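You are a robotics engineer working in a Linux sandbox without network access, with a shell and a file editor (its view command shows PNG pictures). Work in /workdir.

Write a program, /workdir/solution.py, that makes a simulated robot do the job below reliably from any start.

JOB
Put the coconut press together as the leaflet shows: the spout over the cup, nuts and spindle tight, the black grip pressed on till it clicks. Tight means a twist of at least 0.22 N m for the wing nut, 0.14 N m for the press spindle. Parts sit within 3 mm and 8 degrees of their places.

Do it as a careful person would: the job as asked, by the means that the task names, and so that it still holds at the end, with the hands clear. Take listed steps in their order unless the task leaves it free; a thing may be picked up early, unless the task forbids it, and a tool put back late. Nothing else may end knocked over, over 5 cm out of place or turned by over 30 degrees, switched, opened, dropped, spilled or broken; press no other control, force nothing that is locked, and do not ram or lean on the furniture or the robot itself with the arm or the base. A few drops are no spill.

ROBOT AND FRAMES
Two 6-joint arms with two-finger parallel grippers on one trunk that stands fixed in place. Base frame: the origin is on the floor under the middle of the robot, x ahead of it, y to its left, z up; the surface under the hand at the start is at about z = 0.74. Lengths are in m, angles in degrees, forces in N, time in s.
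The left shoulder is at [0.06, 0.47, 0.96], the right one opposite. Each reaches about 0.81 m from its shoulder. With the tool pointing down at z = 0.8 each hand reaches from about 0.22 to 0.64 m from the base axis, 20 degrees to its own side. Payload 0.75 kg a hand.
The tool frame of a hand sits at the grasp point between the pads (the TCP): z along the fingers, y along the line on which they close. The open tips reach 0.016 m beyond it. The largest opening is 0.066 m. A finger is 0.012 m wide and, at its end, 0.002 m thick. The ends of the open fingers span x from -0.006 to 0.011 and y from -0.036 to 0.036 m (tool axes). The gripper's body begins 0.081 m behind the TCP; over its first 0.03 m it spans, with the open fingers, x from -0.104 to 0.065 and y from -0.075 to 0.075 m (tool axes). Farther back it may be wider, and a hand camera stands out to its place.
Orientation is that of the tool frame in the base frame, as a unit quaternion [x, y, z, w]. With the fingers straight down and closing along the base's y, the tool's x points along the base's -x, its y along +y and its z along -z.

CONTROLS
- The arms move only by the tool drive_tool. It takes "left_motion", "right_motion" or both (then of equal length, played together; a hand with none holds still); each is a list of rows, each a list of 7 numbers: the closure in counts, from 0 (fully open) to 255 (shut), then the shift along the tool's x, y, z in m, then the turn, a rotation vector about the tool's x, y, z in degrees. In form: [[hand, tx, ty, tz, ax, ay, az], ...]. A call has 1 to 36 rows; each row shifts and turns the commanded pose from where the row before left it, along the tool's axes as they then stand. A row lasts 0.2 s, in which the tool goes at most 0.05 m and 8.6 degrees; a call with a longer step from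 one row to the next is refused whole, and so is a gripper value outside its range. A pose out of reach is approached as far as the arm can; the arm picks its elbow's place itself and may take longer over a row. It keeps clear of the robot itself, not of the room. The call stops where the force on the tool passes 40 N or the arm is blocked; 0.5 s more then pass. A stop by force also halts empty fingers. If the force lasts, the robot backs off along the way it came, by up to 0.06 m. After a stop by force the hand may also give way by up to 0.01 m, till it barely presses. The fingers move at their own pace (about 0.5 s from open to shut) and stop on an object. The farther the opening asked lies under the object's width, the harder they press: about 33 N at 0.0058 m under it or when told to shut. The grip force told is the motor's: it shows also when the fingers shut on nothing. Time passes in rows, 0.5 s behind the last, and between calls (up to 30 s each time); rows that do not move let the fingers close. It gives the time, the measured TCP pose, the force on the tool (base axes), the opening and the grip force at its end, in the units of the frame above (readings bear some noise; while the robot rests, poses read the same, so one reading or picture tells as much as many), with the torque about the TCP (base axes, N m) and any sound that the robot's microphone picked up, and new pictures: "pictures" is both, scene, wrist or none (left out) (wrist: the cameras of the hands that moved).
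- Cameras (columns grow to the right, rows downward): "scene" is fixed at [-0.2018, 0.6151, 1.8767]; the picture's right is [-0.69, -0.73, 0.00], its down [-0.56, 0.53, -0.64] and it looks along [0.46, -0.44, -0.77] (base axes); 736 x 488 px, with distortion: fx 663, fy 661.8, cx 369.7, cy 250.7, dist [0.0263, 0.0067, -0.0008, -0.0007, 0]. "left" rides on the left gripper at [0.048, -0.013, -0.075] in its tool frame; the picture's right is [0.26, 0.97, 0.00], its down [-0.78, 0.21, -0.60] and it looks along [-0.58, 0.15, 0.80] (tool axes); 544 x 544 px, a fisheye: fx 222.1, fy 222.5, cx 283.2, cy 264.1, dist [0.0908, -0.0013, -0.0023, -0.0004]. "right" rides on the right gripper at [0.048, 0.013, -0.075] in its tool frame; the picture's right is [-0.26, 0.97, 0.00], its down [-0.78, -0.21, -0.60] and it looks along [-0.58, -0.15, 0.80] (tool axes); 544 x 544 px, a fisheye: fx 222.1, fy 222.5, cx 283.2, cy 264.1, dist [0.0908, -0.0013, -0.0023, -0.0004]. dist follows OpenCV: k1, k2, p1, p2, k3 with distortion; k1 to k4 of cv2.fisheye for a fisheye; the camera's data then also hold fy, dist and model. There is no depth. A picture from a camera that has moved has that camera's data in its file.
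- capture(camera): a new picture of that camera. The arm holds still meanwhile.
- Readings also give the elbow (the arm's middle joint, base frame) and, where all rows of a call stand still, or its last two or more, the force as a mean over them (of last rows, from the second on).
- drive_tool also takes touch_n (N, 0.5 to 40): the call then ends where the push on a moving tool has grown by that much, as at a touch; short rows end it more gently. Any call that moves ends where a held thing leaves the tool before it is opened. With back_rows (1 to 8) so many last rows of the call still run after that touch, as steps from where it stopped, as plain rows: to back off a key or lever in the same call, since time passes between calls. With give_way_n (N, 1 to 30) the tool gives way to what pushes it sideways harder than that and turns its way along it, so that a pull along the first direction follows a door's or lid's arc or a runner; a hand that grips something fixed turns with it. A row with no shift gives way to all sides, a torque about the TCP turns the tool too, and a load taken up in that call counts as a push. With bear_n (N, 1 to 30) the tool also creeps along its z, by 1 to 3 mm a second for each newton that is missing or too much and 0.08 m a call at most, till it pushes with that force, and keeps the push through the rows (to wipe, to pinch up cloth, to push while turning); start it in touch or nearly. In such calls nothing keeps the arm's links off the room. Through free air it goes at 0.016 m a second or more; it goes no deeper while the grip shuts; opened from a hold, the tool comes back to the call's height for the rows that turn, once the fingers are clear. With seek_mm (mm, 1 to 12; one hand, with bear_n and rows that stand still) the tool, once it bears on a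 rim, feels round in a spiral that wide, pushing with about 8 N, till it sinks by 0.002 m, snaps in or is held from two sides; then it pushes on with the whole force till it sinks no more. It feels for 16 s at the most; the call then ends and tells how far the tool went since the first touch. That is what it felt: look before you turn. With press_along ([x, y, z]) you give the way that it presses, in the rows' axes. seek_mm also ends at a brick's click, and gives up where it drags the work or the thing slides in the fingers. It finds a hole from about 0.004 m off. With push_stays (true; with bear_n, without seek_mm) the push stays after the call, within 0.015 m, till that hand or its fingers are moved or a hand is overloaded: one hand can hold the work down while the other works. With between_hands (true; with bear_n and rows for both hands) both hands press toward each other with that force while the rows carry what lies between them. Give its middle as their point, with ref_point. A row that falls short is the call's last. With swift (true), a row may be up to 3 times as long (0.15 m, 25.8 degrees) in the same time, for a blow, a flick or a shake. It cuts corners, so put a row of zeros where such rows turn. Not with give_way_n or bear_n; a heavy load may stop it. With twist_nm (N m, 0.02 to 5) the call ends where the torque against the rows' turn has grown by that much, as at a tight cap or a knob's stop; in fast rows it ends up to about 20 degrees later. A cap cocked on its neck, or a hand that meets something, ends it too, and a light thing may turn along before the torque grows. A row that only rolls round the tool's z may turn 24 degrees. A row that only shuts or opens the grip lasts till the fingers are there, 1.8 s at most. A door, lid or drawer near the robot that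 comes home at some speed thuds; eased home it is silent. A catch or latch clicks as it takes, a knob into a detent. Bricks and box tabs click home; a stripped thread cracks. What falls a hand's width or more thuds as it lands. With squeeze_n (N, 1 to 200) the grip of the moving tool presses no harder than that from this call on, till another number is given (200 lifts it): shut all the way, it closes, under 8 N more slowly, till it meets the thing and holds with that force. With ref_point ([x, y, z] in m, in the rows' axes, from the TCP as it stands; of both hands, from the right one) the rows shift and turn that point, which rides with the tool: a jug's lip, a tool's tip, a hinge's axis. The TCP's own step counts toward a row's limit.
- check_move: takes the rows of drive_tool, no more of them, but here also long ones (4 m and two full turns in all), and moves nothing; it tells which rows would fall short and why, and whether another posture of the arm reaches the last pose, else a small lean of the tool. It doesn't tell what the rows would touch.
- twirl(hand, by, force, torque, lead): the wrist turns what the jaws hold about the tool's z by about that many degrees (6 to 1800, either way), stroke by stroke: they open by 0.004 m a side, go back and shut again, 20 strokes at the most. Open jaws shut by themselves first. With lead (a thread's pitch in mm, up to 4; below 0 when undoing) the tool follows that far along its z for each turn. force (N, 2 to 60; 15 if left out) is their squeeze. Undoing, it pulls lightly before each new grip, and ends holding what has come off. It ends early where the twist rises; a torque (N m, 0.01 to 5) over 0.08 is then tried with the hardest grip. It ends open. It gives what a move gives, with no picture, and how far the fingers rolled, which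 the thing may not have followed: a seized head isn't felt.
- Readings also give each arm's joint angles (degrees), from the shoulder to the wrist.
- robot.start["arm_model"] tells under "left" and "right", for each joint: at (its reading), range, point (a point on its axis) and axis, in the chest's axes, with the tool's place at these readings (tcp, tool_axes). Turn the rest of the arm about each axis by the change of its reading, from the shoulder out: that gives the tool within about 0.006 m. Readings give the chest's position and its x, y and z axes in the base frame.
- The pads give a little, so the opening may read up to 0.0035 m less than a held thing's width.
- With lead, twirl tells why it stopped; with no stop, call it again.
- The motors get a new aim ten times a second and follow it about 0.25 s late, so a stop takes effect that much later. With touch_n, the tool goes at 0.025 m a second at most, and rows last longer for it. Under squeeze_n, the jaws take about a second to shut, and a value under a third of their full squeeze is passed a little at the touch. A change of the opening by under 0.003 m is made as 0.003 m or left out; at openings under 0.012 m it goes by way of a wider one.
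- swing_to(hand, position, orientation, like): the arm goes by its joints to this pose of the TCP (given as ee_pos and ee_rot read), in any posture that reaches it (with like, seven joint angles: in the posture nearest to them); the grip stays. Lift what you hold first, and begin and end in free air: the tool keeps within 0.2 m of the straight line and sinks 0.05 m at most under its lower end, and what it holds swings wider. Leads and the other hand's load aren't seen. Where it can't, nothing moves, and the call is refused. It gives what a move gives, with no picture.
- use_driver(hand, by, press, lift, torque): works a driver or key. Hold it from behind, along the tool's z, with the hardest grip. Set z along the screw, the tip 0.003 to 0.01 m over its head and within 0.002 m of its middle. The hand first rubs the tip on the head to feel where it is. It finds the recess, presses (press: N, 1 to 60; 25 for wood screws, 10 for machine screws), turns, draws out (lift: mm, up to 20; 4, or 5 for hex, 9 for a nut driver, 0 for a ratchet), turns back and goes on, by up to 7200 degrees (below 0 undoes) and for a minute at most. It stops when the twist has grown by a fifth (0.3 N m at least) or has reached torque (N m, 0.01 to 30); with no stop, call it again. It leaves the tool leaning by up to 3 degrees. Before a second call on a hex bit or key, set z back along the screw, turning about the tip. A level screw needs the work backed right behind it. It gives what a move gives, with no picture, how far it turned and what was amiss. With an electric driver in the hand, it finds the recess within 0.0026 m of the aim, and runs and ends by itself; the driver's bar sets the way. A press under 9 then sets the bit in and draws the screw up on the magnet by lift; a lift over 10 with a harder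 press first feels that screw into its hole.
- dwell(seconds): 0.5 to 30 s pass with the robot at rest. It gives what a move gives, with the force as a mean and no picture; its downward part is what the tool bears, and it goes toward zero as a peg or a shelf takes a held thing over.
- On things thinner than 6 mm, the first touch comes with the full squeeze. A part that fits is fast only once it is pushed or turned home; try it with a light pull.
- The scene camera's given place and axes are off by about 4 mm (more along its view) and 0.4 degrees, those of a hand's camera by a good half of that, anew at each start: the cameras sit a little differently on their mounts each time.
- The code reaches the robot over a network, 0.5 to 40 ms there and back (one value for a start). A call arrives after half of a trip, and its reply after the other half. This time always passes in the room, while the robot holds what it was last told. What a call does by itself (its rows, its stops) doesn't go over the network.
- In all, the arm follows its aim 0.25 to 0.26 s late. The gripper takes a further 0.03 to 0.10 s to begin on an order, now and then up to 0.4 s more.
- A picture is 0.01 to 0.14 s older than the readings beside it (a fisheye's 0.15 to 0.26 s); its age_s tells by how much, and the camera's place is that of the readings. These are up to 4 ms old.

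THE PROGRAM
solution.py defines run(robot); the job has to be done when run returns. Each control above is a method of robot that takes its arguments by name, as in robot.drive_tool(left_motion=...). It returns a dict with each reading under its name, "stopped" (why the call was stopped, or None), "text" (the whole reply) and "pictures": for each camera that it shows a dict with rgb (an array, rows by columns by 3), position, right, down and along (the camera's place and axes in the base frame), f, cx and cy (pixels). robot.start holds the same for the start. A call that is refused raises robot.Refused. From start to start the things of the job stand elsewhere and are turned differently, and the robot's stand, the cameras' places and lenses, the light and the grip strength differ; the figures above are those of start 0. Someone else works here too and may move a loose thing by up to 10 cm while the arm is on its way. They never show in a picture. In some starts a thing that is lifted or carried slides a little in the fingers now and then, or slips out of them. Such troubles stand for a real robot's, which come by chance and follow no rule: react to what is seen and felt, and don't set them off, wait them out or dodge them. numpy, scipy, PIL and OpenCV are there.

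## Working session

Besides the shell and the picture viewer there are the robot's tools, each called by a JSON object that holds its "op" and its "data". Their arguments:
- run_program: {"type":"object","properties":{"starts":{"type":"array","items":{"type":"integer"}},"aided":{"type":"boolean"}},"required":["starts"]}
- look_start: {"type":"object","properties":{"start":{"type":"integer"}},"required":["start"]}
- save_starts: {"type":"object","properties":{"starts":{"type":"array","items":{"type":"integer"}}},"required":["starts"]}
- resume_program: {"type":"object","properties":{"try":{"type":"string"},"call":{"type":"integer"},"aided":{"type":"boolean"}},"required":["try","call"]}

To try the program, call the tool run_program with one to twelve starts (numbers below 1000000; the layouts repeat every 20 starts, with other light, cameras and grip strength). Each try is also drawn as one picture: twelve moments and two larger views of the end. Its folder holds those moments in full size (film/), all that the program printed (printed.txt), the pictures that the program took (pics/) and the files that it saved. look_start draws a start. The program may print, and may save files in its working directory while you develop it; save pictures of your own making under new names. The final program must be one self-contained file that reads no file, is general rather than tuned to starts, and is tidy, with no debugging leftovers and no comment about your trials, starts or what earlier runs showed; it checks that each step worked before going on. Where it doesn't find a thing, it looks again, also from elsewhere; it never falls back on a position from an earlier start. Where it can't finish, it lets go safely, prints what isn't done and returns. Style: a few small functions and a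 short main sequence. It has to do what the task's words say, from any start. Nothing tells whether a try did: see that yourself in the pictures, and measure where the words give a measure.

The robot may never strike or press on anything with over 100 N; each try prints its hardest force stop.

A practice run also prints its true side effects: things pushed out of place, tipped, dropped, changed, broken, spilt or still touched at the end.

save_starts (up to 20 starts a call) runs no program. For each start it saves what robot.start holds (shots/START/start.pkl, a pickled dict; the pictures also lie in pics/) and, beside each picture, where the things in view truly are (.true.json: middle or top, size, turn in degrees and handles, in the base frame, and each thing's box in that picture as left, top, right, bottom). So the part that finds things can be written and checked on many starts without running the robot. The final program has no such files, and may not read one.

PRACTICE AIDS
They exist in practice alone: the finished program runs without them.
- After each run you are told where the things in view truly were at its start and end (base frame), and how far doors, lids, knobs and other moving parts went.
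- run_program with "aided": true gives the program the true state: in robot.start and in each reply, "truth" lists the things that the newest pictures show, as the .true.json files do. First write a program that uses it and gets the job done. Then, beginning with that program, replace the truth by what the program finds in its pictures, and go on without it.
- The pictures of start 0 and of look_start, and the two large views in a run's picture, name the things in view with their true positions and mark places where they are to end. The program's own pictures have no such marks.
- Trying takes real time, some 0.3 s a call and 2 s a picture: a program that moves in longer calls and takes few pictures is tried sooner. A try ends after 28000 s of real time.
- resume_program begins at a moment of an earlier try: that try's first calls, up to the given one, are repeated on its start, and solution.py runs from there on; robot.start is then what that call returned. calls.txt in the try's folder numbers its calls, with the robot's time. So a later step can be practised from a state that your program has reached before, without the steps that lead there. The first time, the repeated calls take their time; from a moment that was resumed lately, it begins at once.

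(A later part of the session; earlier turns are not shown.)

```bash
cd /workdir; cat p/e_plan.py p/f_bench.py
```

```text
from d_world import *
# ---------------------------------------------------------------- the parts

POST, TIP = 0.075, 0.0164


class Lie:
    """A way in which a part can lie, and the tool's poses that take it then (mm and degrees).

    The tips reach depth under its top, round its middle or over a wall that is rim from there. It lies foot over
    the ground and looks the same after a turn by period (0 if it is round).
    """

    def __init__(self, shape, top, depth, foot=0, period=0, rim=0, shift=3, yaws=(0,), leans=(0, 10, 20, 30, -10, -20)):
        self.shape, self.skin, self.foot, self.period = shape, shape.skin(), foot * MM, period * DEG
        self.depth, self.pinch = depth * MM, pose(Z * (TIP - depth * MM / 2))
        height = (top - depth / 2) * MM
        grips = [flat(yaw=(yaw - 90 * side) * DEG) @ pointing((0, side * rim * MM, height), 0, lean * DEG)
                 @ pose(-shift * MM * X) @ inv(self.pinch) for yaw in yaws for lean in leans for side in (1, -1)]
        self.grips = [grip for grip in grips if (shape.stance @ grip)[2, 2] < -0.3]


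class Part(Thing):
    """A loose part, in mm: the width that the fingers close on, how it lies ready and how after a fall, and its peg."""

    def __init__(self, arm, name, width, ready, *fallen, peg=(0, 0)):
        super().__init__(arm.belief, name, ready.shape)
        self.arm, self.width, self.ready, self.lies = arm, width * MM, ready, [ready, *fallen]
        self.period, self.radius = ready.period, norm(ready.skin[:, :2], axis=1).max()
        self.peg = Shape().lathe(MM * np.array([(peg[0], 0), peg])).skin()
        self.source, self.last_place, self.fast = None, None, False

    def lay(self, lie, parent, rest, sigma):
        self.lie, self.shape, self.skin = lie, lie.shape, lie.skin
        self.put(parent, rest, sigma)

    def forget(self):
        self.last_place = self.pose()[:2, 3]
        self.parent = self.rest = None

    def goes(self, base, place, entry, keyed=False, drop=0):
        """Its seat lies at a place on the base; it meets that from entry above and is let go from drop above."""
        self.base, self.place, self.keyed = base, np.array(place) * MM, keyed
        self.entry, self.drop = entry * MM, drop * MM
        return self

    def screws(self, pitch, twist, fork=0):
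        """It is screwed till the wrist feels that twist: in a grip, or by fingers fork apart against its wings."""
        self.pitch, self.twist, self.fork = pitch * MM, twist, fork * MM
        self.turning_grip = pointing(Z * (0.009 + TIP)) if fork else self.ready.grips[0]
        return self


# ---------------------------------------------------------------- choosing poses

HOPELESS = 1000
HEELS = MM * np.array([(66, 25, -68), (66, -25, -68), (-120, 25, -92), (-120, -25, -92), (0, 76, -81), (0, -76, -81)])


def hand_boxes(gap):
    """The fingers, the gripper's body and its cameras as boxes in the tool's axes."""
    g = gap / 2 / MM
    finger = [(-8, g, -8, 11, g + 8, 17), (-18, g + 2, -34, 17, g + 20, -8), (-27, g + 5, -81, 24, g + 27, -34)]
    mirrored = [(x0, -y1, z0, x1, -y0, z1) for x0, y0, z0, x1, y1, z1 in finger]
    body = [(-35, -76, -110, 20, 76, -81), (15, -25, -95, 66, 25, -68), (-120, -25, -142, -30, 25, -92)]
    return MM * np.reshape(finger + mirrored + body, (-1, 2, 3))


def clearance(T, boxes, points):
    """How far the hand at this pose keeps from the nearest of the points."""
    Q = apply(inv(T), points)
    Q = Q[norm(Q - [-0.02, 0, -0.06], axis=1) < 0.16][:, None]
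    outside = np.maximum(0, np.maximum(boxes[:, 0] - Q, Q - boxes[:, 1]))
    return np.sqrt((outside ** 2).sum(2).min(initial=1.0))


def catches(T, width, gap, points):
    """Whether the fingers would catch any of the points as they close from gap on a thing of this width."""
    x, y, z = abs(apply(inv(T), points)).T
    return np.any((x < 0.013) & (y > width / 2 - 0.004) & (y < gap / 2) & (z < 0.02))


def strain(arm, T):
    """How near a pose is to the arm's limits."""
    q = arm.reading_for(T)
    margin = np.minimum(q - LOWEST, HIGHEST - q) / DEG
    if np.any(margin < [4, 4, 4, 4, 4, 10]):
        return np.inf
    return np.sum((np.maximum(0, [0, 0, 26, 0, 0, 20] - margin) / 10) ** 2) + 0.02 * q[5] ** 2


def hardship(arm, poses, gap, points):
    """What speaks against a way through tool poses: the arm's limits, a leaning hand and things near it."""
    cost = max(strain(arm, T) for T in poses) + (tilt_of(poses[-1]) / (15 * DEG)) ** 2
    if cost == np.inf:
        return cost
    boxes = hand_boxes(gap)
    between_poses = [pose(A[:3, 3] + share * (B[:3, 3] - A[:3, 3]), B[:3, :3])
                     for A, B in zip(poses, poses[1:]) for share in (0.35, 0.7)]
    room = min(clearance(T, boxes, points) for T in poses + between_poses)
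    room = min(room, apply(poses[-1], HEELS)[:, 2].min() - TABLE - 0.008)
    return cost + (max(0, 0.018 - room) / 0.004) ** 2 + HOPELESS * (room < 0.002)


def drawn_in(arm, T):
    """The pose, shifted toward the shoulder as far as it takes to reach it with ease."""
    for _ in range(40):
        if arm.reaches(T, 40 * DEG):
            break
        T = pose(-0.005 * unit((T[:3, 3] - arm.shoulder) * [1, 1, 0])) @ T
    return T


def at_height(T, z):
    return raised(T, z - T[2, 3])


def travel(arm, goal, z):
    """Goes up to the height z, across and down to the goal."""
    for T in (arm.pose(), goal):
        if T[2, 3] < z - 0.01:
            arm.move(drawn_in(arm, at_height(T, z)))
    arm.move(goal)


def overview(arm, point, height, swivel=0.0):
    """A tool pose whose camera has a point of the table in the clear part of its picture."""
    way = np.asarray(point[:2]) - arm.shoulder[:2]
    short = max(0, norm(way) - 0.44)
    camera = pointing((*point[:2], TABLE), np.arctan2(way[1], way[0]), np.arctan2(short, height))
    return drawn_in(arm, camera @ flat(yaw=swivel) @ pose((-0.048, 0, 0.075 - np.hypot(short, height))))


from e_plan import *
# ---------------------------------------------------------------- finding things

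HIGH, TRAY, PLATE = 1.02, TABLE + 0.003, TABLE + 0.009
ASLANT = (-45, -55, -65, -75, -90)


class Bench:
    """The two arms and all that they work on."""

    def __init__(self, robot):
        belief = Belief()
        self.left, self.right = left, right = Arm(robot, "left", belief), Arm(robot, "right", belief)
        self.frame, self.trays, self.edge = Thing(belief, "frame", frame_shape()), {}, None
        self.frame.skin = self.frame.shape.skin()
        self.fixtures = []
        self.list_vessels(left, self.frame)
        self.list_post_fittings(right, self.frame)
        self.list_spindle_and_grip(right)
        self.parts = [self.pan, self.basket, self.plunger, self.strainer, self.cup, self.bar, self.star,
                      self.spindle, *self.spacers, *self.washers, *self.nuts]

    def list_vessels(self, arm, frame):
        cup, basket = vessel(0.0246, 0.0223, 0.042, 0.003, 0.002), vessel(0.036, 0.0336, 0.07, 0.048, 0.003)
        tipped_basket = Lie(Tipped([(36, 0), (36, 70), (33.6, 48)], ANY), 68, 10, period=360, rim=34.8,
                            yaws=range(0, 360, 15), leans=(-35, -45, -55, 35, 45))
        self.cup = Part(arm, "cup", 49.2, Lie(cup, 42, 16)).goes(frame, (0, -53, 12), 5)
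        self.strainer = Part(arm, "strainer", 53.2, Lie(strainer_shape(), 24, 6)).goes(self.cup, (0, 0, 28), 14)
        self.pan = Part(arm, "drip pan", 2.3, Lie(pan_shape(), 28, 10, period=360, rim=50.9, yaws=range(-65, 250, 10)))
        self.pan.goes(frame, (0, 30, 65), 7, keyed=True)
        self.basket = Part(arm, "basket", 2.4, Lie(basket, 70, 14, rim=34.8), tipped_basket)
        self.basket.goes(self.pan, (0, 0, 10), 18)
        self.plunger = Part(arm, "plunger", 17, Lie(plunger_shape(), 38, 16)).goes(self.basket, (0, 0, 48), 22)

    def list_post_fittings(self, arm, frame):
        tipped = Lie(Tipped([(9.3, 0), (9.3, 40), (4.6, 40)], DARK), 35, 10, period=180, leans=ASLANT)
        self.spacers = [Part(arm, "spacer", 18.6, Lie(spacer_shape(), 40, 16), tipped, peg=(3, 10))
                        .goes(frame, (x, 30, 135), 69, drop=2) for x in (-75, 75)]
        self.bar = Part(arm, "cross bar", 30, Lie(bar_shape(), 14, 11, period=180, yaws=[90]))
        self.bar.goes(frame, (0, 30, 175), 29, keyed=True, drop=2)
        on_peg, off_peg = Lie(washer_shape(), 4, 6.5, foot=12), Lie(washer_shape(), 4, 3.5, leans=[0])
        self.washers = [Part(arm, "washer", 26, on_peg, off_peg, peg=(8, 16))
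                        .goes(frame, (x, 30, 189), 15, drop=6) for x in (-75, 75)]
        self.nuts = [Part(arm, "wing nut", 39.5, Lie(nut_shape(), 22, 10, period=180, shift=0, leans=[0]))
                     .goes(frame, (x, 30, 193), 11.5, drop=8).screws(1.25, 0.42, fork=22) for x in (-75, 75)]

    def list_spindle_and_grip(self, arm):
        profile = [(4.6, 0), (4.6, 27), (14.6, 27), (14.6, 48), (4.2, 49), (4.2, 59)]
        in_socket = Lie(spindle_shape(), 49, 15, foot=3, shift=0, leans=[0])
        tipped = Lie(Tipped(profile, UNBLUE), 45, 12, period=360, leans=ASLANT)
        self.spindle = Part(arm, "spindle", 29.2, in_socket, tipped, peg=(11, 28))
        self.spindle.goes(self.bar, (0, 0, -11), 25, drop=11).screws(1.75, 0.28)
        self.star = Part(arm, "star grip", 47, Lie(star_shape(), 29, 12, period=60))
        self.star.goes(self.spindle, (0, 0, 49), 11, drop=2)

    def look(self, arm):
        return Look(arm, [self.frame] + self.parts)

    def known(self):
        return [thing for thing in [self.frame] + self.parts if thing.rest is not None]

    def obstacles(self, but=None):
        """Points on all that a hand has to keep clear of."""
        skins = [apply(thing.pose(), thing.skin) for thing in self.known() if thing is not but]
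        return np.vstack(skins + self.fixtures)

    def ground(self, arm, place):
        """The height of what a thing at this place lies on: the arm's tray, the frame's plate or the table."""
        for T, half, height in ((self.trays[arm], (0.132, 0.167), TRAY), (self.frame.pose(), (0.1, 0.09), PLATE)):
            if np.all(abs(between(T, place)[:2]) < half):
                return height
        return TABLE

    def outward(self, arm):
        return 1 if arm is self.left else -1

    def go(self, arm, goal, z=0.93):
        """Travels to a pose at the height z or, where the way passes near the posts, high over them."""
        way = apply(inv(self.frame.pose()), np.linspace(arm.pose()[:3, 3], goal[:3, 3], 30))
        near = np.hypot(np.maximum(0, abs(way[:, 0]) - POST), way[:, 1] - 0.03).min() < 0.1
        travel(arm, goal, HIGH + 0.02 if near else z)

    def park(self, arm):
        travel(arm, pointing((0.36, 0.38 * self.outward(arm), HIGH)), HIGH)

    def find_frame(self, arm, middle=(0.45, -0.05)):
        """Finds the frame anew; this also shows how far off the arm's readings are."""
        region = [(middle[0] - 0.17, middle[0] + 0.17), (middle[1] - 0.2, middle[1] + 0.2)]
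        yaws = np.radians(np.arange(0, 360, 6))
        for swivel, shift in ((0, 0), (50, 0.05), (-50, -0.05), (90, 0)):
            travel(arm, overview(arm, np.add(middle, (0, shift)), 0.37, swivel * DEG), HIGH)
            look = self.look(arm)
            look.find_fingers()
            fit = look.search(self.frame, self.frame.shape, TABLE, region, yaws, 0.004, 8)[0]
            if fit.merit() > 0.48:
                if self.frame.rest is None or norm(between(self.frame.pose(), fit.place)[:3]) > 0.06:
                    self.frame.put(None, fit.place, standing(50, 20))
                if look.adopt(self.frame, fit):
                    return
        raise Trouble("the frame is not to be seen")

    def find_tray(self, arm):
        side = self.outward(arm)
        for swivel, y in ((0, 0.32), (40, 0.26), (-40, 0.38)):
            travel(arm, overview(arm, (0.46, side * y), 0.35, swivel * DEG), HIGH)
            look = self.look(arm)
            look.find_fingers()
            score, place = likely_places(look.view, arm.camera.pose(), tray_shape(), TABLE,
                                         [(0.33, 0.56), sorted((side * 0.12, side * 0.52))],
                                         np.radians(np.arange(-120, -60, 2)), 0.004)[0]
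            if score > 0.55:
                self.trays[arm] = place
                self.fixtures.append(tray_rim(place))
                return
        raise Trouble(f"the {arm.side} tray is not to be seen")

    def find_edge(self, arm):
        """Finds the table's near edge, all along which the picture turns from dark to light."""
        xs = np.arange(0.12, self.trays[arm][0, 3] - 0.18, 0.002)
        for y in (0.2 * self.outward(arm), 0.3 * self.outward(arm)):
            travel(arm, overview(arm, (xs[-1], y), 0.35), HIGH)
            view = self.look(arm).view
            uv = view.pixels(apply(inv(arm.camera.pose()), table_grid(xs, y + np.arange(-0.12, 0.12, 0.005), TABLE)))
            light = view.at(view.layers, uv)[..., 0]
            rise = np.median(view.inside(uv[:-2]) * (light[2:] - light[:-2]) / (light[2:] + light[:-2] + 5), 1)
            self.edge = xs[1 + rise.argmax()] if rise.max() > 0.08 else xs[-1] - 0.02
            print("EDGE", self.edge, rise.max(), xs[-1])  # debug
            if rise.max() > 0.08:
                return

    def sweep(self, arm, lost, fallen):
        """Searches anew for the arm's loose parts, from one place after another; yields them after each look."""
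        loose, tray = [part for part in self.parts if part.arm is arm and part.parent is None], self.trays[arm][:2, 3]
        for part in loose:
            part.rest = None
        lost = tray + (0.03, 0) if lost is None else lost
        views = (tray, 0, 0.16), (lost, 45, 0.2), (tray - (0.05, 0), -45, 0.26), (tray + (0.07, 0), 90, 0.26)
        for middle, swivel, reach in views:
            self.go(arm, overview(arm, middle, 0.31, swivel * DEG), 0.96)
            look = self.look(arm)
            look.find_fingers()
            self.spot(look, [part for part in loose if part.rest is None], TRAY, middle, reach, fallen)
            yield loose

    def survey(self, arm):
        """Finds the parts that lie ready on the arm's tray, and with them the pegs that they stand on."""
        for loose in self.sweep(arm, None, 0):
            found = [part for part in loose if part.rest is not None]
            if len(found) == len(loose):
                break
        self.fixtures += [apply(at_height(part.pose(), TRAY), part.peg) for part in found]

    def seek(self, part):
        """Finds a part that has been moved or has fallen."""
        if not any(part.rest is not None and self.inspect(part) for _ in self.sweep(part.arm, part.last_place, 0.7)):
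            raise Trouble(f"the {part.name} is not to be seen")

    def inspect(self, part):
        """Sees from near by how a part lies; if it is tipped, the view is on one of its ends."""
        arm, place, points = part.arm, part.pose(), self.obstacles()
        views = [place @ pointing(Z * 0.02, yaw * DEG, 35 * DEG) @ pose((-0.048, 0, 0.075 - distance))
                 for distance in (0.2, 0.26) for yaw in (90, -90)]
        free = [T for T in views if hardship(arm, [at_height(T, 0.96), T], arm.gap, points) < 20]
        self.go(arm, (free + [overview(arm, place[:2, 3], 0.31)])[0], 0.96)
        part.rest = None
        self.spot(self.look(arm), [part], self.ground(arm, place), place[:2, 3], 0.05, 1)
        return part.rest is not None

    def is_free(self, place):
        taken = np.vstack([apply(thing.pose(), thing.skin) for thing in self.known()])
        return norm(taken[:, :2] - place[:2, 3], axis=1).min() > 0.009

    def sightings(self, look, part, ground, region, fallen):
        """The worth, lie and pose of all that may be the part; fallen is what a lie other than the ready one counts."""
        step = 3 * DEG if part.radius > 0.08 else 10 * DEG
        for lie in part.lies if fallen else [part.ready]:
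            yaws = np.arange(0, lie.period or step, step)
            for fit in look.search(part, lie.shape, ground + lie.foot, region, yaws, 0.0015, 6):
                if fit.merit() > 0.35: print("     spot", part.name, part.lies.index(lie), fit.place[:2, 3] * 1e3, "%.0f %.2f %.1f" % (yaw_of(fit.place) / DEG, fit.merit(), fit.support()), self.is_free(fit.place))  # debug
                if fit.merit() > 0.4 and self.is_free(fit.place):
                    yield fit.support() * (1 if lie is part.ready else fallen), lie, fit.place

    def spot(self, look, parts, ground, middle, reach, fallen):
        """Searches round a place for parts, and shares the sites that show out among them, as some look alike."""
        region = [(middle[0] - reach, middle[0] + reach), (middle[1] + 0.03 - reach, middle[1] - 0.03 + reach)]
        sites, best = [], {}
        for row, part in enumerate(parts):
            for sighting in sorted(self.sightings(look, part, ground, region, fallen), key=lambda seen: -seen[0]):
                sites.append(sighting[2][:2, 3])
                best.setdefault((row, np.argmax(norm(sites - sites[-1], axis=1) < 0.02)), sighting)
        worth = np.zeros((len(parts), len(sites)))
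        for index, sighting in best.items():
            worth[index] = sighting[0]
        for index in zip(*linear_sum_assignment(worth, maximize=True)):
            if index in best and self.is_free(best[index][2]):
                parts[index[0]].lay(best[index][1], None, best[index][2], standing(6, 6))
```

```bash
cd /workdir; cat p/h_place.py p/y_main.py
```

```text
from g_frame import *
# ---------------------------------------------------------------- picking and placing

def level(T):
    return flat(*T[:3, 3], yaw_of(T))


def seat_of(bench, part):
    """Where the part belongs."""
    return flat(*(part.base.pose()[:3, 3] + bench.frame.pose()[:3, :3] @ part.place), yaw_of(bench.frame.pose()))


def way_to_grip(grasp):
    return [backed(grasp, 0.075), backed(grasp, 0.035), grasp]


def way_to_seat(bench, part, tool):
    """Tool poses from beside the frame to over the seat, and the last one at the seat."""
    frame, over = bench.frame.pose(), raised(tool, max(part.entry, part.ready.depth) + 0.012)
    aside = 0.03 - 0.16 * bench.outward(part.arm) - apply(inv(frame), tool[:3, 3])[1]
    return [at_height(pose(frame[:3, 1] * aside) @ over, max(0.93, over[2, 3] + 0.005)), over, raised(tool, part.drop)]


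def easiest(arm, choices, way, gap, points):
    """The least hardship among the ways that these choices lead to, and the choice that has it."""
    options = [(hardship(arm, way(choice), gap, points), choice) for choice in choices]
    return min(options, key=lambda option: option[0], default=(np.inf, None))


class Errand:
    """The easiest way to fetch a part: the grip (or None), which way round, the opening, its turn in its seat."""

    def __init__(self, bench, part):
        arm, points, seat, place = part.arm, bench.obstacles(but=part), seat_of(bench, part), level(part.pose())
        takes, puts = [T @ part.shape.stance for T in turns(part.lie.period)], turns(part.period * part.keyed)
        self.grip, least, wide, narrow = None, HOPELESS, part.width + 0.024, part.width + 0.01
        for grip in part.lie.grips:
            putting, put = easiest(arm, puts, lambda T: way_to_seat(bench, part, seat @ T @ grip), narrow, points)
            for opening, narrowness in ((wide, 0), (narrow, 8)):
                if putting + narrowness < least:
                    clean = [T for T in takes if not catches(place @ T @ grip, part.width, opening, points)]
                    taking, take = easiest(arm, clean, lambda T: way_to_grip(place @ T @ grip), opening, points)
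                    if putting + narrowness + taking < least:
                        least = putting + narrowness + taking
                        self.take, self.grip, self.opening, self.turned = take, grip, min(OPEN, opening), put
        if self.grip is not None: print("   grip cost %.1f lean %.0f open %.0f" % (least, tilt_of(self.grip) / DEG, self.opening * 1e3), arm.reading_for(part.pose() @ self.take @ self.grip) / DEG, arm.reading_for(seat @ self.turned @ self.grip) / DEG)  # debug


def shoves(bench, part, length=0.05):
    """The cost and the tool poses of each way to push a part along by that length."""
    points, middle, skin = bench.obstacles(but=part), part.pose()[:3, 3], apply(part.pose(), part.skin)
    others, tips = KDTree(points), (*middle[:2], min(skin[:, 2].min() + 0.007, skin[:, 2].mean()))
    for heading in turns(0):
        ahead = heading[:3, 0]
        rooms = [others.query(skin + ahead * slid)[0].min() for slid in np.linspace(0.005, length, 8)]
        crowded = (max(0, 0.04 - rooms[-1]) / 0.004) ** 2 + HOPELESS * (min(rooms) < 0.002)
        behind = np.max((middle - skin) @ ahead) + 0.016
        for swivel in turns(90 * DEG):
            start = backed(pointing(tips - behind * ahead, yaw_of(heading), 10 * DEG) @ swivel, TIP)
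            way = [raised(start, 0.07), raised(start, 0.03), start, pose(ahead * (length + 0.01)) @ start]
            yield hardship(part.arm, way, 0, points) + crowded, way


def shove(bench, part):
    """Pushes a part that no grip fits, with the shut fingers, to where it has more room."""
    arm, (cost, way) = part.arm, min(shoves(bench, part), key=lambda option: option[0])
    print("   SHOVE cost %.1f" % cost, way[2][:3, 3] * 1e3, way[3][:3, 3] * 1e3, part.pose()[:3, 3] * 1e3, _truth_of(part))  # debug
    part.forget()
    if cost >= HOPELESS:
        raise Trouble(f"the {part.name} cannot be brought to its place")
    arm.open_to(0.002)
    bench.go(arm, way[0])
    for goal in way[1:3]:
        arm.move(goal, 0.012)
        arm.settle(goal, 0.0015)
    arm.glide(way[3], 0.004, touch_n=12)
    report(bench, arm, "shoved", way[3])  # debug
    arm.move(way[1], 0.012)


def holds(part):
    return max(part.width - 0.004, 0.0005) < part.arm.gap < part.width + 0.006


def see_frame(bench, look):
    return look.tracks(bench.frame, standing(1, 0.3), standing(10, 4), 0.35)


def see_held(part, look, least=0.3):
    """Sees how the part lies in the fingers, where it may have slid."""
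    slide = np.array([1, 0.3, 1, 0.3, 1, 0.3])
    slight, far = spread(0.8, 1.5) * slide, spread(5, 12) * slide
    if not (holds(part) and look.tracks(part, slight, far, least, part.ready.pinch)):
        raise Trouble(f"the {part.name} is not in the hand as it should be")


def pick(bench, part, errand):
    """Takes the part up."""
    arm, grip = part.arm, errand.take @ errand.grip
    arm.open_to(errand.opening)
    bench.go(arm, way_to_grip(level(part.pose()) @ grip)[0])
    for stage, unsure in ((1, standing(6, 4)), (2, standing(1, 1))):
        part.loosen(unsure)
        if not bench.look(arm).sees(part, 0.28):
            part.forget()
            raise Trouble(f"the {part.name} is no longer where it was")
        goal = way_to_grip(level(part.pose()) @ grip)[stage]
        if stage == 2:
            arm.settle(backed(goal, 0.025))
        arm.move(goal, 0.015)
    arm.settle(goal, 0.001, 0.001)
    arm.shut()
    report(bench, arm, "shut", goal)  # debug
    if part.parent is None:
        part.source = level(part.pose()) @ errand.take
    part.lay(part.ready, arm, inv(arm.pose()) @ part.pose() @ errand.take, spread(0.5, 1))
    part.loosen(np.array([0.5, 1.5, 1, 2, 2, 3]) * spread(1, 1), part.ready.pinch)
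    if holds(part):
        arm.move(raised(arm.pose(), 0.04), 0.012)
    see_held(part, bench.look(arm), 0.2)


def look_at_work(bench, part):
    """Sees the frame, the held part and what it goes on in one picture."""
    look = bench.look(part.arm)
    see_held(part, look)
    seen = see_frame(bench, look)
    if part.base is not bench.frame:
        seen |= look.sees(part.base)
    return seen


def tool_for(bench, part, turned, height):
    """The tool's pose that has the held part this high over its seat."""
    return raised(seat_of(bench, part) @ turned, height) @ inv(part.local())


def off_seat(bench, part):
    return part.pose()[:3, 3] - seat_of(bench, part)[:3, 3]


def bring(bench, part, turned):
    """Carries the held part to over its seat."""
    arm = part.arm
    beside = way_to_seat(bench, part, tool_for(bench, part, turned, 0))[0]
    bench.go(arm, beside, beside[2, 3])
    look_at_work(bench, part)
    arm.move(way_to_seat(bench, part, tool_for(bench, part, turned, 0))[1], 0.02)


def hover(bench, part, turned):
    """Sets the held part just over the mouth of its seat."""
    arm = part.arm
    if not look_at_work(bench, part):
        raise Trouble("the frame is no longer where it was")
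    arm.move(tool_for(bench, part, turned, part.entry + 0.004), 0.01)
    look_at_work(bench, part)
    goal = tool_for(bench, part, turned, part.entry + 0.003)
    arm.settle(goal, 0.0006, 0.0015, part.local()[:3, 3], 0.35 if part.keyed else 2)
    print("   hover", off_seat(bench, part) * 1e3, "tilt %.1f" % (tilt_of(part.pose()) / DEG))  # debug


def sink(bench, part, turned, height, push=6):
    """Feels the held part down toward a height over its seat, pushing about so hard at most."""
    arm, balked = part.arm, 0
    free = np.clip(arm.force()[2], -2, 2)
    for _ in range(30):
        left, pushing = off_seat(bench, part)[2] - height, arm.force()[2] > free + push
        print("      sink", off_seat(bench, part) * 1e3, arm.force())  # debug
        balked += pushing
        if left < 0.001 or balked > 3:
            return
        step = 0 if pushing else min(left, 0.0025)
        arm.inch(tool_for(bench, part, turned, height + left), part.local()[:3, 3], -step)


def is_down(bench, part, height):
    """Whether a new picture shows the held part upright at this height over its seat."""
    look_at_work(bench, part)
    print("   down to %.1f:" % (height * 1e3), off_seat(bench, part) * 1e3, "tilt %.1f" % (tilt_of(part.pose()) / DEG), _truth_of(part))  # debug
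    return off_seat(bench, part)[2] < height + min(0.003, (part.entry - height) / 2) and tilt_of(part.pose()) < 4 * DEG


def insert(bench, part, turned):
    """Brings the held part from over its seat down to where it is let go or made fast."""
    arm, entered = part.arm, max(part.drop, part.entry - 0.007)
    for _ in range(4):
        hover(bench, part, turned)
        sink(bench, part, turned, entered)
        if is_down(bench, part, entered):
            if entered == part.drop:
                return
            if off_seat(bench, part)[2] > part.drop + 0.008:
                arm.glide(tool_for(bench, part, turned, part.drop + 0.004), 0.006, touch_n=12)
            sink(bench, part, turned, part.drop)
            if is_down(bench, part, part.drop):
                return
        print("   RETRY insert")  # debug
        arm.move(raised(arm.pose(), part.entry + 0.012 - off_seat(bench, part)[2]), 0.008)
    raise Trouble(f"the {part.name} does not go into its place")


def is_seated(bench, part):
    off, askew = off_seat(bench, part), part.keyed and abs(wrapped(yaw_of(part.local()), part.period)) > 6 * DEG
    upright = tilt_of(part.pose()) < max(6 * DEG, 0.003 / part.radius)
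    print("   left at", off * 1e3, "tilt %.1f" % (tilt_of(part.pose()) / DEG), _truth_of(part))  # debug
    return upright and not askew and norm(off[:2]) < 0.003 and off[2] < 0.003


def withdraw(bench, part):
    """Lifts the open hand off a part and goes aside; tells whether the part was seen, and whether in its place."""
    arm, frame, seen, seated = part.arm, bench.frame, False, False
    beside, over, _ = way_to_seat(bench, part, raised(arm.pose(), -part.drop))
    for shift in (0.005 * Z, 0.02 * Z, 0.02 * (Z + unit((beside - over)[:3, 3]))):
        arm.move(drawn_in(arm, pose(shift) @ over), 0.012)
        look = bench.look(arm)
        see_frame(bench, look)
        if look.tracks(part, spread(1, 0.5), np.array([0.003, 0.003, 0.005, 0.1, 0.1, 0.1]), 0.3):
            seen, seated = True, is_seated(bench, part)
        if seated:
            height = (inv(frame.pose()) @ seat_of(bench, part))[2, 3]
            part.put(frame, at_height(level(part.local()), height), standing(0.7, 1))
            break
    arm.move(drawn_in(arm, beside), 0.02)
    return seen, seated


def release(bench, part, turned, height=0.0):
    """Opens the hand, which should leave the part that high over its seat."""
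    part.arm.open_to(min(OPEN, part.width + 0.012))
    part.put(bench.frame, inv(bench.frame.pose()) @ raised(seat_of(bench, part), height) @ turned, spread(1, 1))


def let_go(bench, part, turned):
    """Leaves the part, and checks that it is seated."""
    release(bench, part, turned)
    seen, seated = withdraw(bench, part)
    if not (seen or part.fast):
        part.forget()
    if not seated:
        raise Trouble(f"the {part.name} does not sit in its place")


def free_hand(bench, part):
    """Ends a failed errand: what the hand still holds is put back where it was taken from."""
    arm = part.arm
    if part.parent is arm and holds(part):
        if arm.pose()[2, 3] < HIGH:
            arm.move(raised(arm.pose(), max(0.02, part.entry + 0.015 - off_seat(bench, part)[2])), 0.01)
        goal = part.source @ inv(part.local())
        bench.go(arm, raised(goal, 0.04))
        arm.settle(raised(goal, 0.03))
        arm.glide(goal, 0.005, touch_n=8)
    arm.open_to(min(OPEN, max(arm.gap, part.width + 0.012)))
    arm.move(drawn_in(arm, backed(arm.pose(), 0.04)), 0.012)
    if part.parent is arm:
        part.forget()


def mount(bench, part, finish):
    """Fetches a part, inserts it and finishes with it; starts over where it is moved, slips away or is hemmed in."""
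    print("PART", part.name)  # debug
    for _ in range(8):
        if part.rest is None:
            bench.seek(part)
        try:
            errand = Errand(bench, part)
            if errand.grip is None:
                shove(bench, part)
                continue
            pick(bench, part, errand)
            bring(bench, part, errand.turned)
            checkpoint(bench, part.name + " brought")  # debug
            insert(bench, part, errand.turned)
            finish(bench, part, errand.turned)
            checkpoint(bench, part.name)  # debug
            return
        except Trouble as trouble:
            if part.fast:
                raise
            print(f"Starting over: {trouble}")
            free_hand(bench, part)
            if part.source is not None:
                bench.find_frame(part.arm, bench.frame.pose()[:2, 3])
    raise Trouble(f"the {part.name} could not be put in its place")


from i_screw import *
# ---------------------------------------------------------------- the job

def set_up_frame(bench):
    for arm in (bench.left, bench.right):
        arm.move(drawn_in(arm, at_height(arm.pose(), HIGH + 0.01)))
    bench.find_tray(bench.left)
    bench.find_frame(bench.right)
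    bench.find_tray(bench.right)
    bench.find_edge(bench.right)
    draw_frame_near(bench)
    checkpoint(bench, "drawn")  # debug


def load_press(bench):
    bench.park(bench.right)
    bench.find_frame(bench.left, bench.frame.pose()[:2, 3])
    bench.survey(bench.left)
    for part in (bench.cup, bench.strainer, bench.pan, bench.basket, bench.plunger):
        mount(bench, part, let_go)


def mount_bar(bench):
    bench.park(bench.left)
    bench.survey(bench.right)
    for part in (*bench.spacers, bench.bar, *bench.washers):
        mount(bench, part, let_go)


def tighten_nuts(bench):
    for nut in bench.nuts:
        mount(bench, nut, screw_tight)


def mount_spindle(bench):
    mount(bench, bench.spindle, screw_tight)
    mount(bench, bench.star, press_home)


def clear_hands(bench):
    for arm in (bench.left, bench.right):
        try:
            arm.open_to(min(OPEN, arm.gap + 0.012))
            bench.park(arm)
        except (Trouble, arm.robot.Refused) as trouble:
            print(f"The {arm.side} hand is not parked: {trouble}")


def run(robot):
    bench = Bench(robot)
    steps = [(set_up_frame, "frame"),
             (load_press, "cup, strainer, drip pan, basket, plunger"),
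             (mount_bar, "spacers, cross bar, washers"),
             (tighten_nuts, "wing nuts"),
             (mount_spindle, "spindle, star grip")]
    try:
        while steps:
            steps[0][0](bench)
            steps.pop(0)
        print("The press is put together.")
    except (Trouble, robot.Refused) as trouble:
        print(f"Stopped: {trouble}. Not finished: {'; '.join(name for _, name in steps)}.")
    clear_hands(bench)
```

```bash
cd /workdir; ls runs/047_start123/pics | tail -30; sed -n 92,150p runs/047_start123/calls.txt | cut -c1-200; cat tmp/t118.py; cat tmp/grid.py; cat p/x20.py; cat p/zz_debug.py | head -160
```

```text
074_left.json
074_left.png
082_left.json
082_left.png
086_left.json
086_left.png
089_left.json
089_left.png
091_left.json
091_left.png
103_left.json
103_left.png
106_left.json
106_left.png
113_left.json
113_left.png
115_left.json
115_left.png
123_left.json
123_left.png
131_left.json
131_left.png
135_left.json
135_left.png
138_left.json
138_left.png
140_left.json
140_left.png
143_left.json
143_left.png
92 160.3 s drive_tool
93 161.7 s drive_tool
94 163.2 s drive_tool
95 164.5 s drive_tool
96 166.6 s drive_tool
97 167.4 s drive_tool
98 169.7 s drive_tool
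99 172.3 s drive_tool
100 173.4 s drive_tool
101 175.5 s drive_tool
102 177.1 s drive_tool
103 181.2 s drive_tool
104 181.9 s drive_tool
105 187.6 s drive_tool
106 189.2 s drive_tool
107 189.9 s drive_tool
108 197.2 s drive_tool
109 197.9 s drive_tool
110 205.0 s drive_tool
111 205.8 s drive_tool
112 213.6 s drive_tool
113 214.3 s drive_tool
114 215.4 s drive_tool
115 217.0 s drive_tool
116 223.3 s drive_tool
117 224.2 s drive_tool
118 225.3 s drive_tool
exec(open("off.py").read())
s,L=pickle.load(open('runs/045_start118/log.pkl','rb'))
n=max(e['n'] for e in L if 'state' in e and e['n']<=845)
b,look=at('045_start118',n)
arm=b.right
p0=s['pictures']['right']
read0=pose(s['right_ee_pos'],Rotation.from_quat(s['right_ee_rot']).as_matrix())
mount0=inv(read0)@pose(p0['position'],Rotation.from_matrix(np.array([p0['right'],p0['down'],p0['along']]).T).as_matrix())
def use(f):
    p=load(f); T=pose(p['position'],axes(p))@inv(mount0)
    arm.read=T; arm.q=joints_for(arm.shoulder,T); arm.gap=0.0659
    look.view=View(p)
use('runs/044_start118/pics/1033_right.png')
b.frame.put(None,flat(0.319,-0.019,TABLE,153*DEG),standing(1,1))
sp=b.spindle; sp.rest=None
b.spot(look,[sp],TRAY,np.array([0.411,-0.445]),0.05,1)
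_print(sp.lies.index(sp.lie),sp.pose()[:3,3],yaw_of(sp.pose())/DEG)
U=sp.pose()@sp.shape.stance; _print('thread tip',U[:3,3],'axis',U[:3,2])
import sys,glob,os
from PIL import Image, ImageDraw
run=sys.argv[1]; ns=sys.argv[2:]
W=400; cols=4
rows=(len(ns)+cols-1)//cols
im=Image.new("RGB",(W*cols,W*rows))
for i,n in enumerate(ns):
    f=glob.glob(f"runs/{run}/pics/{int(n):03d}_*.png")[0]
    t=Image.open(f).convert("RGB").resize((W,W),Image.LANCZOS)
    ImageDraw.Draw(t).text((5,5),os.path.basename(f),fill=(255,255,0))
    im.paste(t,((i%cols)*W,(i//cols)*W))
im.save("tmp/a.png")
from i_screw import *


def run(robot):
    bench = setup(robot)
    for arm in (bench.left, bench.right):
        arm.take_in(robot._r.start)
        arm.aim, arm.lag = arm.q.copy(), np.zeros(6)
    bench.right.closure = 90
    bench.frame.put(None, flat(0.319, -0.019, TABLE, 153 * DEG), standing(6, 4))
    bench.spindle.forget()
    bench.spindle.source = np.eye(4)
    bench.find_frame(bench.right, bench.frame.pose()[:2, 3])
    mount(bench, bench.spindle, screw_tight)
    mount(bench, bench.star, press_home)
    bench.park(bench.right)
    print("The press is put together.")
import pickle as _pickle, time as _time, traceback as _tb, base64 as _b64, zlib as _zlib
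np.set_printoptions(suppress=True, precision=2, linewidth=220)
LOG, TRUTH = [], {}
_print, _OUT = print, []
_LOUD = ("Starting over", "Stopped", "The press", "The left", "The right", "calls", "JUDGE")


def print(*a, **k):
    text = " ".join(str(x) for x in a)
    _OUT.append(text)
    if text.startswith(_LOUD):
        _print(text[:300])


def _light(r):
    return {k: ({c: {a: b for a, b in p.items() if a != "rgb"} for c, p in v.items()} if k == "pictures" else v) for k, v in r.items()}


class Spy:
    def __init__(self, robot):
        self._r, self.start, self.Refused, self.n = robot, robot.start, robot.Refused, 0
        if RESUME:
            self.ck = _pickle.loads(_zlib.decompress(_b64.b64decode(RESUME)))
            self.start, self.n = self.ck["start"], self.ck["n"]

    def __getattr__(self, name):
        def call(**kw):
            r = getattr(self._r, name)(**kw)
            self.n += 1
            LOG.append(dict(n=self.n, tool=name, kw=kw, reply=_light(r)))
            if r.get("truth"):
                TRUTH["now"] = r["truth"]
            extra = [l for l in r["text"].splitlines() if not l.startswith(("time", "left_", "right_", "chest", "left joints", "right joints", "truth", "pic", "stops so far", "stopped in"))]
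            if r.get("stopped") or extra:
                print("   #%d %s: %s %s" % (self.n, name, r.get("stopped"), " / ".join(extra)[:400]))
            return r
        return call


def _all(bench):
    return [bench.frame] + bench.parts + [bench.left.camera, bench.right.camera]


def _state(bench):
    owners = _all(bench) + [bench.left, bench.right, None]
    B = bench.frame.belief
    return dict(n=SPY.n, start=_light(SPY.start), x=B.x.copy(), P=B.P.copy(), edge=bench.edge, trays={a.side: T for a, T in bench.trays.items()},
                fixtures=[np.float32(p) for p in bench.fixtures], lies=[p.lies.index(getattr(p, "lie", p.ready)) for p in bench.parts], last=[p.last_place for p in bench.parts],
                sources=[getattr(p, "source", None) for p in bench.parts], things=[(owners.index(t.parent), t.rest) for t in _all(bench)],
                arms=[(a.aim.copy(), a.lag.copy(), a.closure, _light(a.reply)) for a in (bench.left, bench.right)])


def checkpoint(bench, name):
    print("CHECKPOINT", name, SPY.n, "t=%.0f" % max(bench.left.reply["time"], bench.right.reply["time"]))
    _pickle.dump(_state(bench), open("ck_%d.pkl" % SPY.n, "wb"))


def restore(bench, ck):
    owners = _all(bench) + [bench.left, bench.right, None]
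    bench.frame.belief.x, bench.frame.belief.P = ck["x"].copy(), ck["P"].copy()
    bench.trays = {getattr(bench, s): T for s, T in ck["trays"].items()}
    bench.edge = ck.get("edge", 0.232)
    for t, (p, rest) in zip(_all(bench), ck["things"]):
        t.parent, t.rest = owners[p], rest
    for a, (aim, lag, closure, reply) in zip((bench.left, bench.right), ck["arms"]):
        a.take_in(reply)
        a.aim, a.lag, a.closure = aim, lag, closure
    for p, src in zip(bench.parts, ck.get("sources", [])):
        p.source = src
    bench.fixtures = list(ck.get("fixtures", []))
    for p, i, last in zip(bench.parts, ck.get("lies", [0] * 14), ck.get("last", [None] * 14)):
        p.lie, p.shape, p.skin, p.last_place = p.lies[i], p.lies[i].shape, p.lies[i].skin, last


def setup(robot):
    bench = Bench(robot)
    if RESUME:
        restore(bench, SPY.ck)
    return bench


_plain_look = Bench.look


def _look(self, arm):
    look = _plain_look(self, arm)
    ck = _state(self)
    LOG[-1]["state"] = dict(ck, start=None, P=ck["P"].astype(np.float64))
    return look


Bench.look = _look
_plain_sees = Look.sees


def _vs_truth(thing):
    T, key = thing.pose(), thing.name.split()[-1]
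    same = [t for t in TRUTH.get("now", []) if key in t["name"] and "tray" not in t["name"]]
    if not same:
        return ""
    t = min(same, key=lambda t: norm(np.array(t["centre"][:2]) - T[:2, 3]))
    c = np.array([*t["centre"][:2], t["foot_top_z"][0]])
    return "| err %s tilt %.1f true %s" % (((T[:3, 3] - c) * 1e3).round(1), tilt_of(T) / DEG, t["tilt"])


def _sees(self, thing, *a, **k):
    before = thing.pose()
    ok = _plain_sees(self, thing, *a, **k)
    print("     #%d sees %s %s %.2f/%.2f" % (SPY.n, thing.name, ok, self.fit.score, self.fit.shown), "moved", (thing.pose()[:3, 3] - before[:3, 3]) * 1e3,
          "own", thing.belief.x[thing.own] / spread(1, 1), _vs_truth(thing))
    return ok


Look.sees = _sees


def report(bench, arm, tag, goal=None):
    r, F = arm.reply, bench.frame.pose()
    s = "#%d %s: frame %s %.1f | tcp %s gap %.1f F %s T %s aim-q %s" % (SPY.n, tag, F[:2, 3] * 1e3, yaw_of(F) / DEG, arm.pose()[:3, 3] * 1e3, arm.gap * 1e3,
        np.array(r[arm.side + "_ft_force"]), np.array(r[arm.side + "_wrist_torque"]), (arm.aim - arm.q) / DEG)
    if goal is not None:
        s += " miss %s %s" % ((arm.pose()[:3, 3] - goal[:3, 3]) * 1e3, between(goal, arm.pose())[3:] / DEG)
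    print(s)


_plain_run = run


def run(robot):
    global SPY
    SPY, t = Spy(robot), _time.process_time()
    try:
        _plain_run(SPY)
    except Exception:
        print(_tb.format_exc())
        _print(_tb.format_exc()[-400:])
    finally:
        try:
            TRUTH["end"] = SPY.capture(camera="scene").get("truth")
        except Exception:
            pass
        print("calls", SPY.n, "cpu %.0f" % (_time.process_time() - t))
        _pickle.dump((_light(SPY.start), LOG), open("log.pkl", "wb"))
        open("debug.txt", "w").write("\n".join(_OUT) + "\n")


def _truth_of(thing):
    T, key = thing.pose(), thing.name.split()[-1]
    same = [t for t in TRUTH.get("now", []) if key in t["name"] and "tray" not in t["name"]]
    if same:
        t = min(same, key=lambda t: norm(np.array(t["centre"][:2]) - T[:2, 3]))
        return "TRUE", t["centre"], t["yaw"], t["tilt"], t["foot_top_z"]
```

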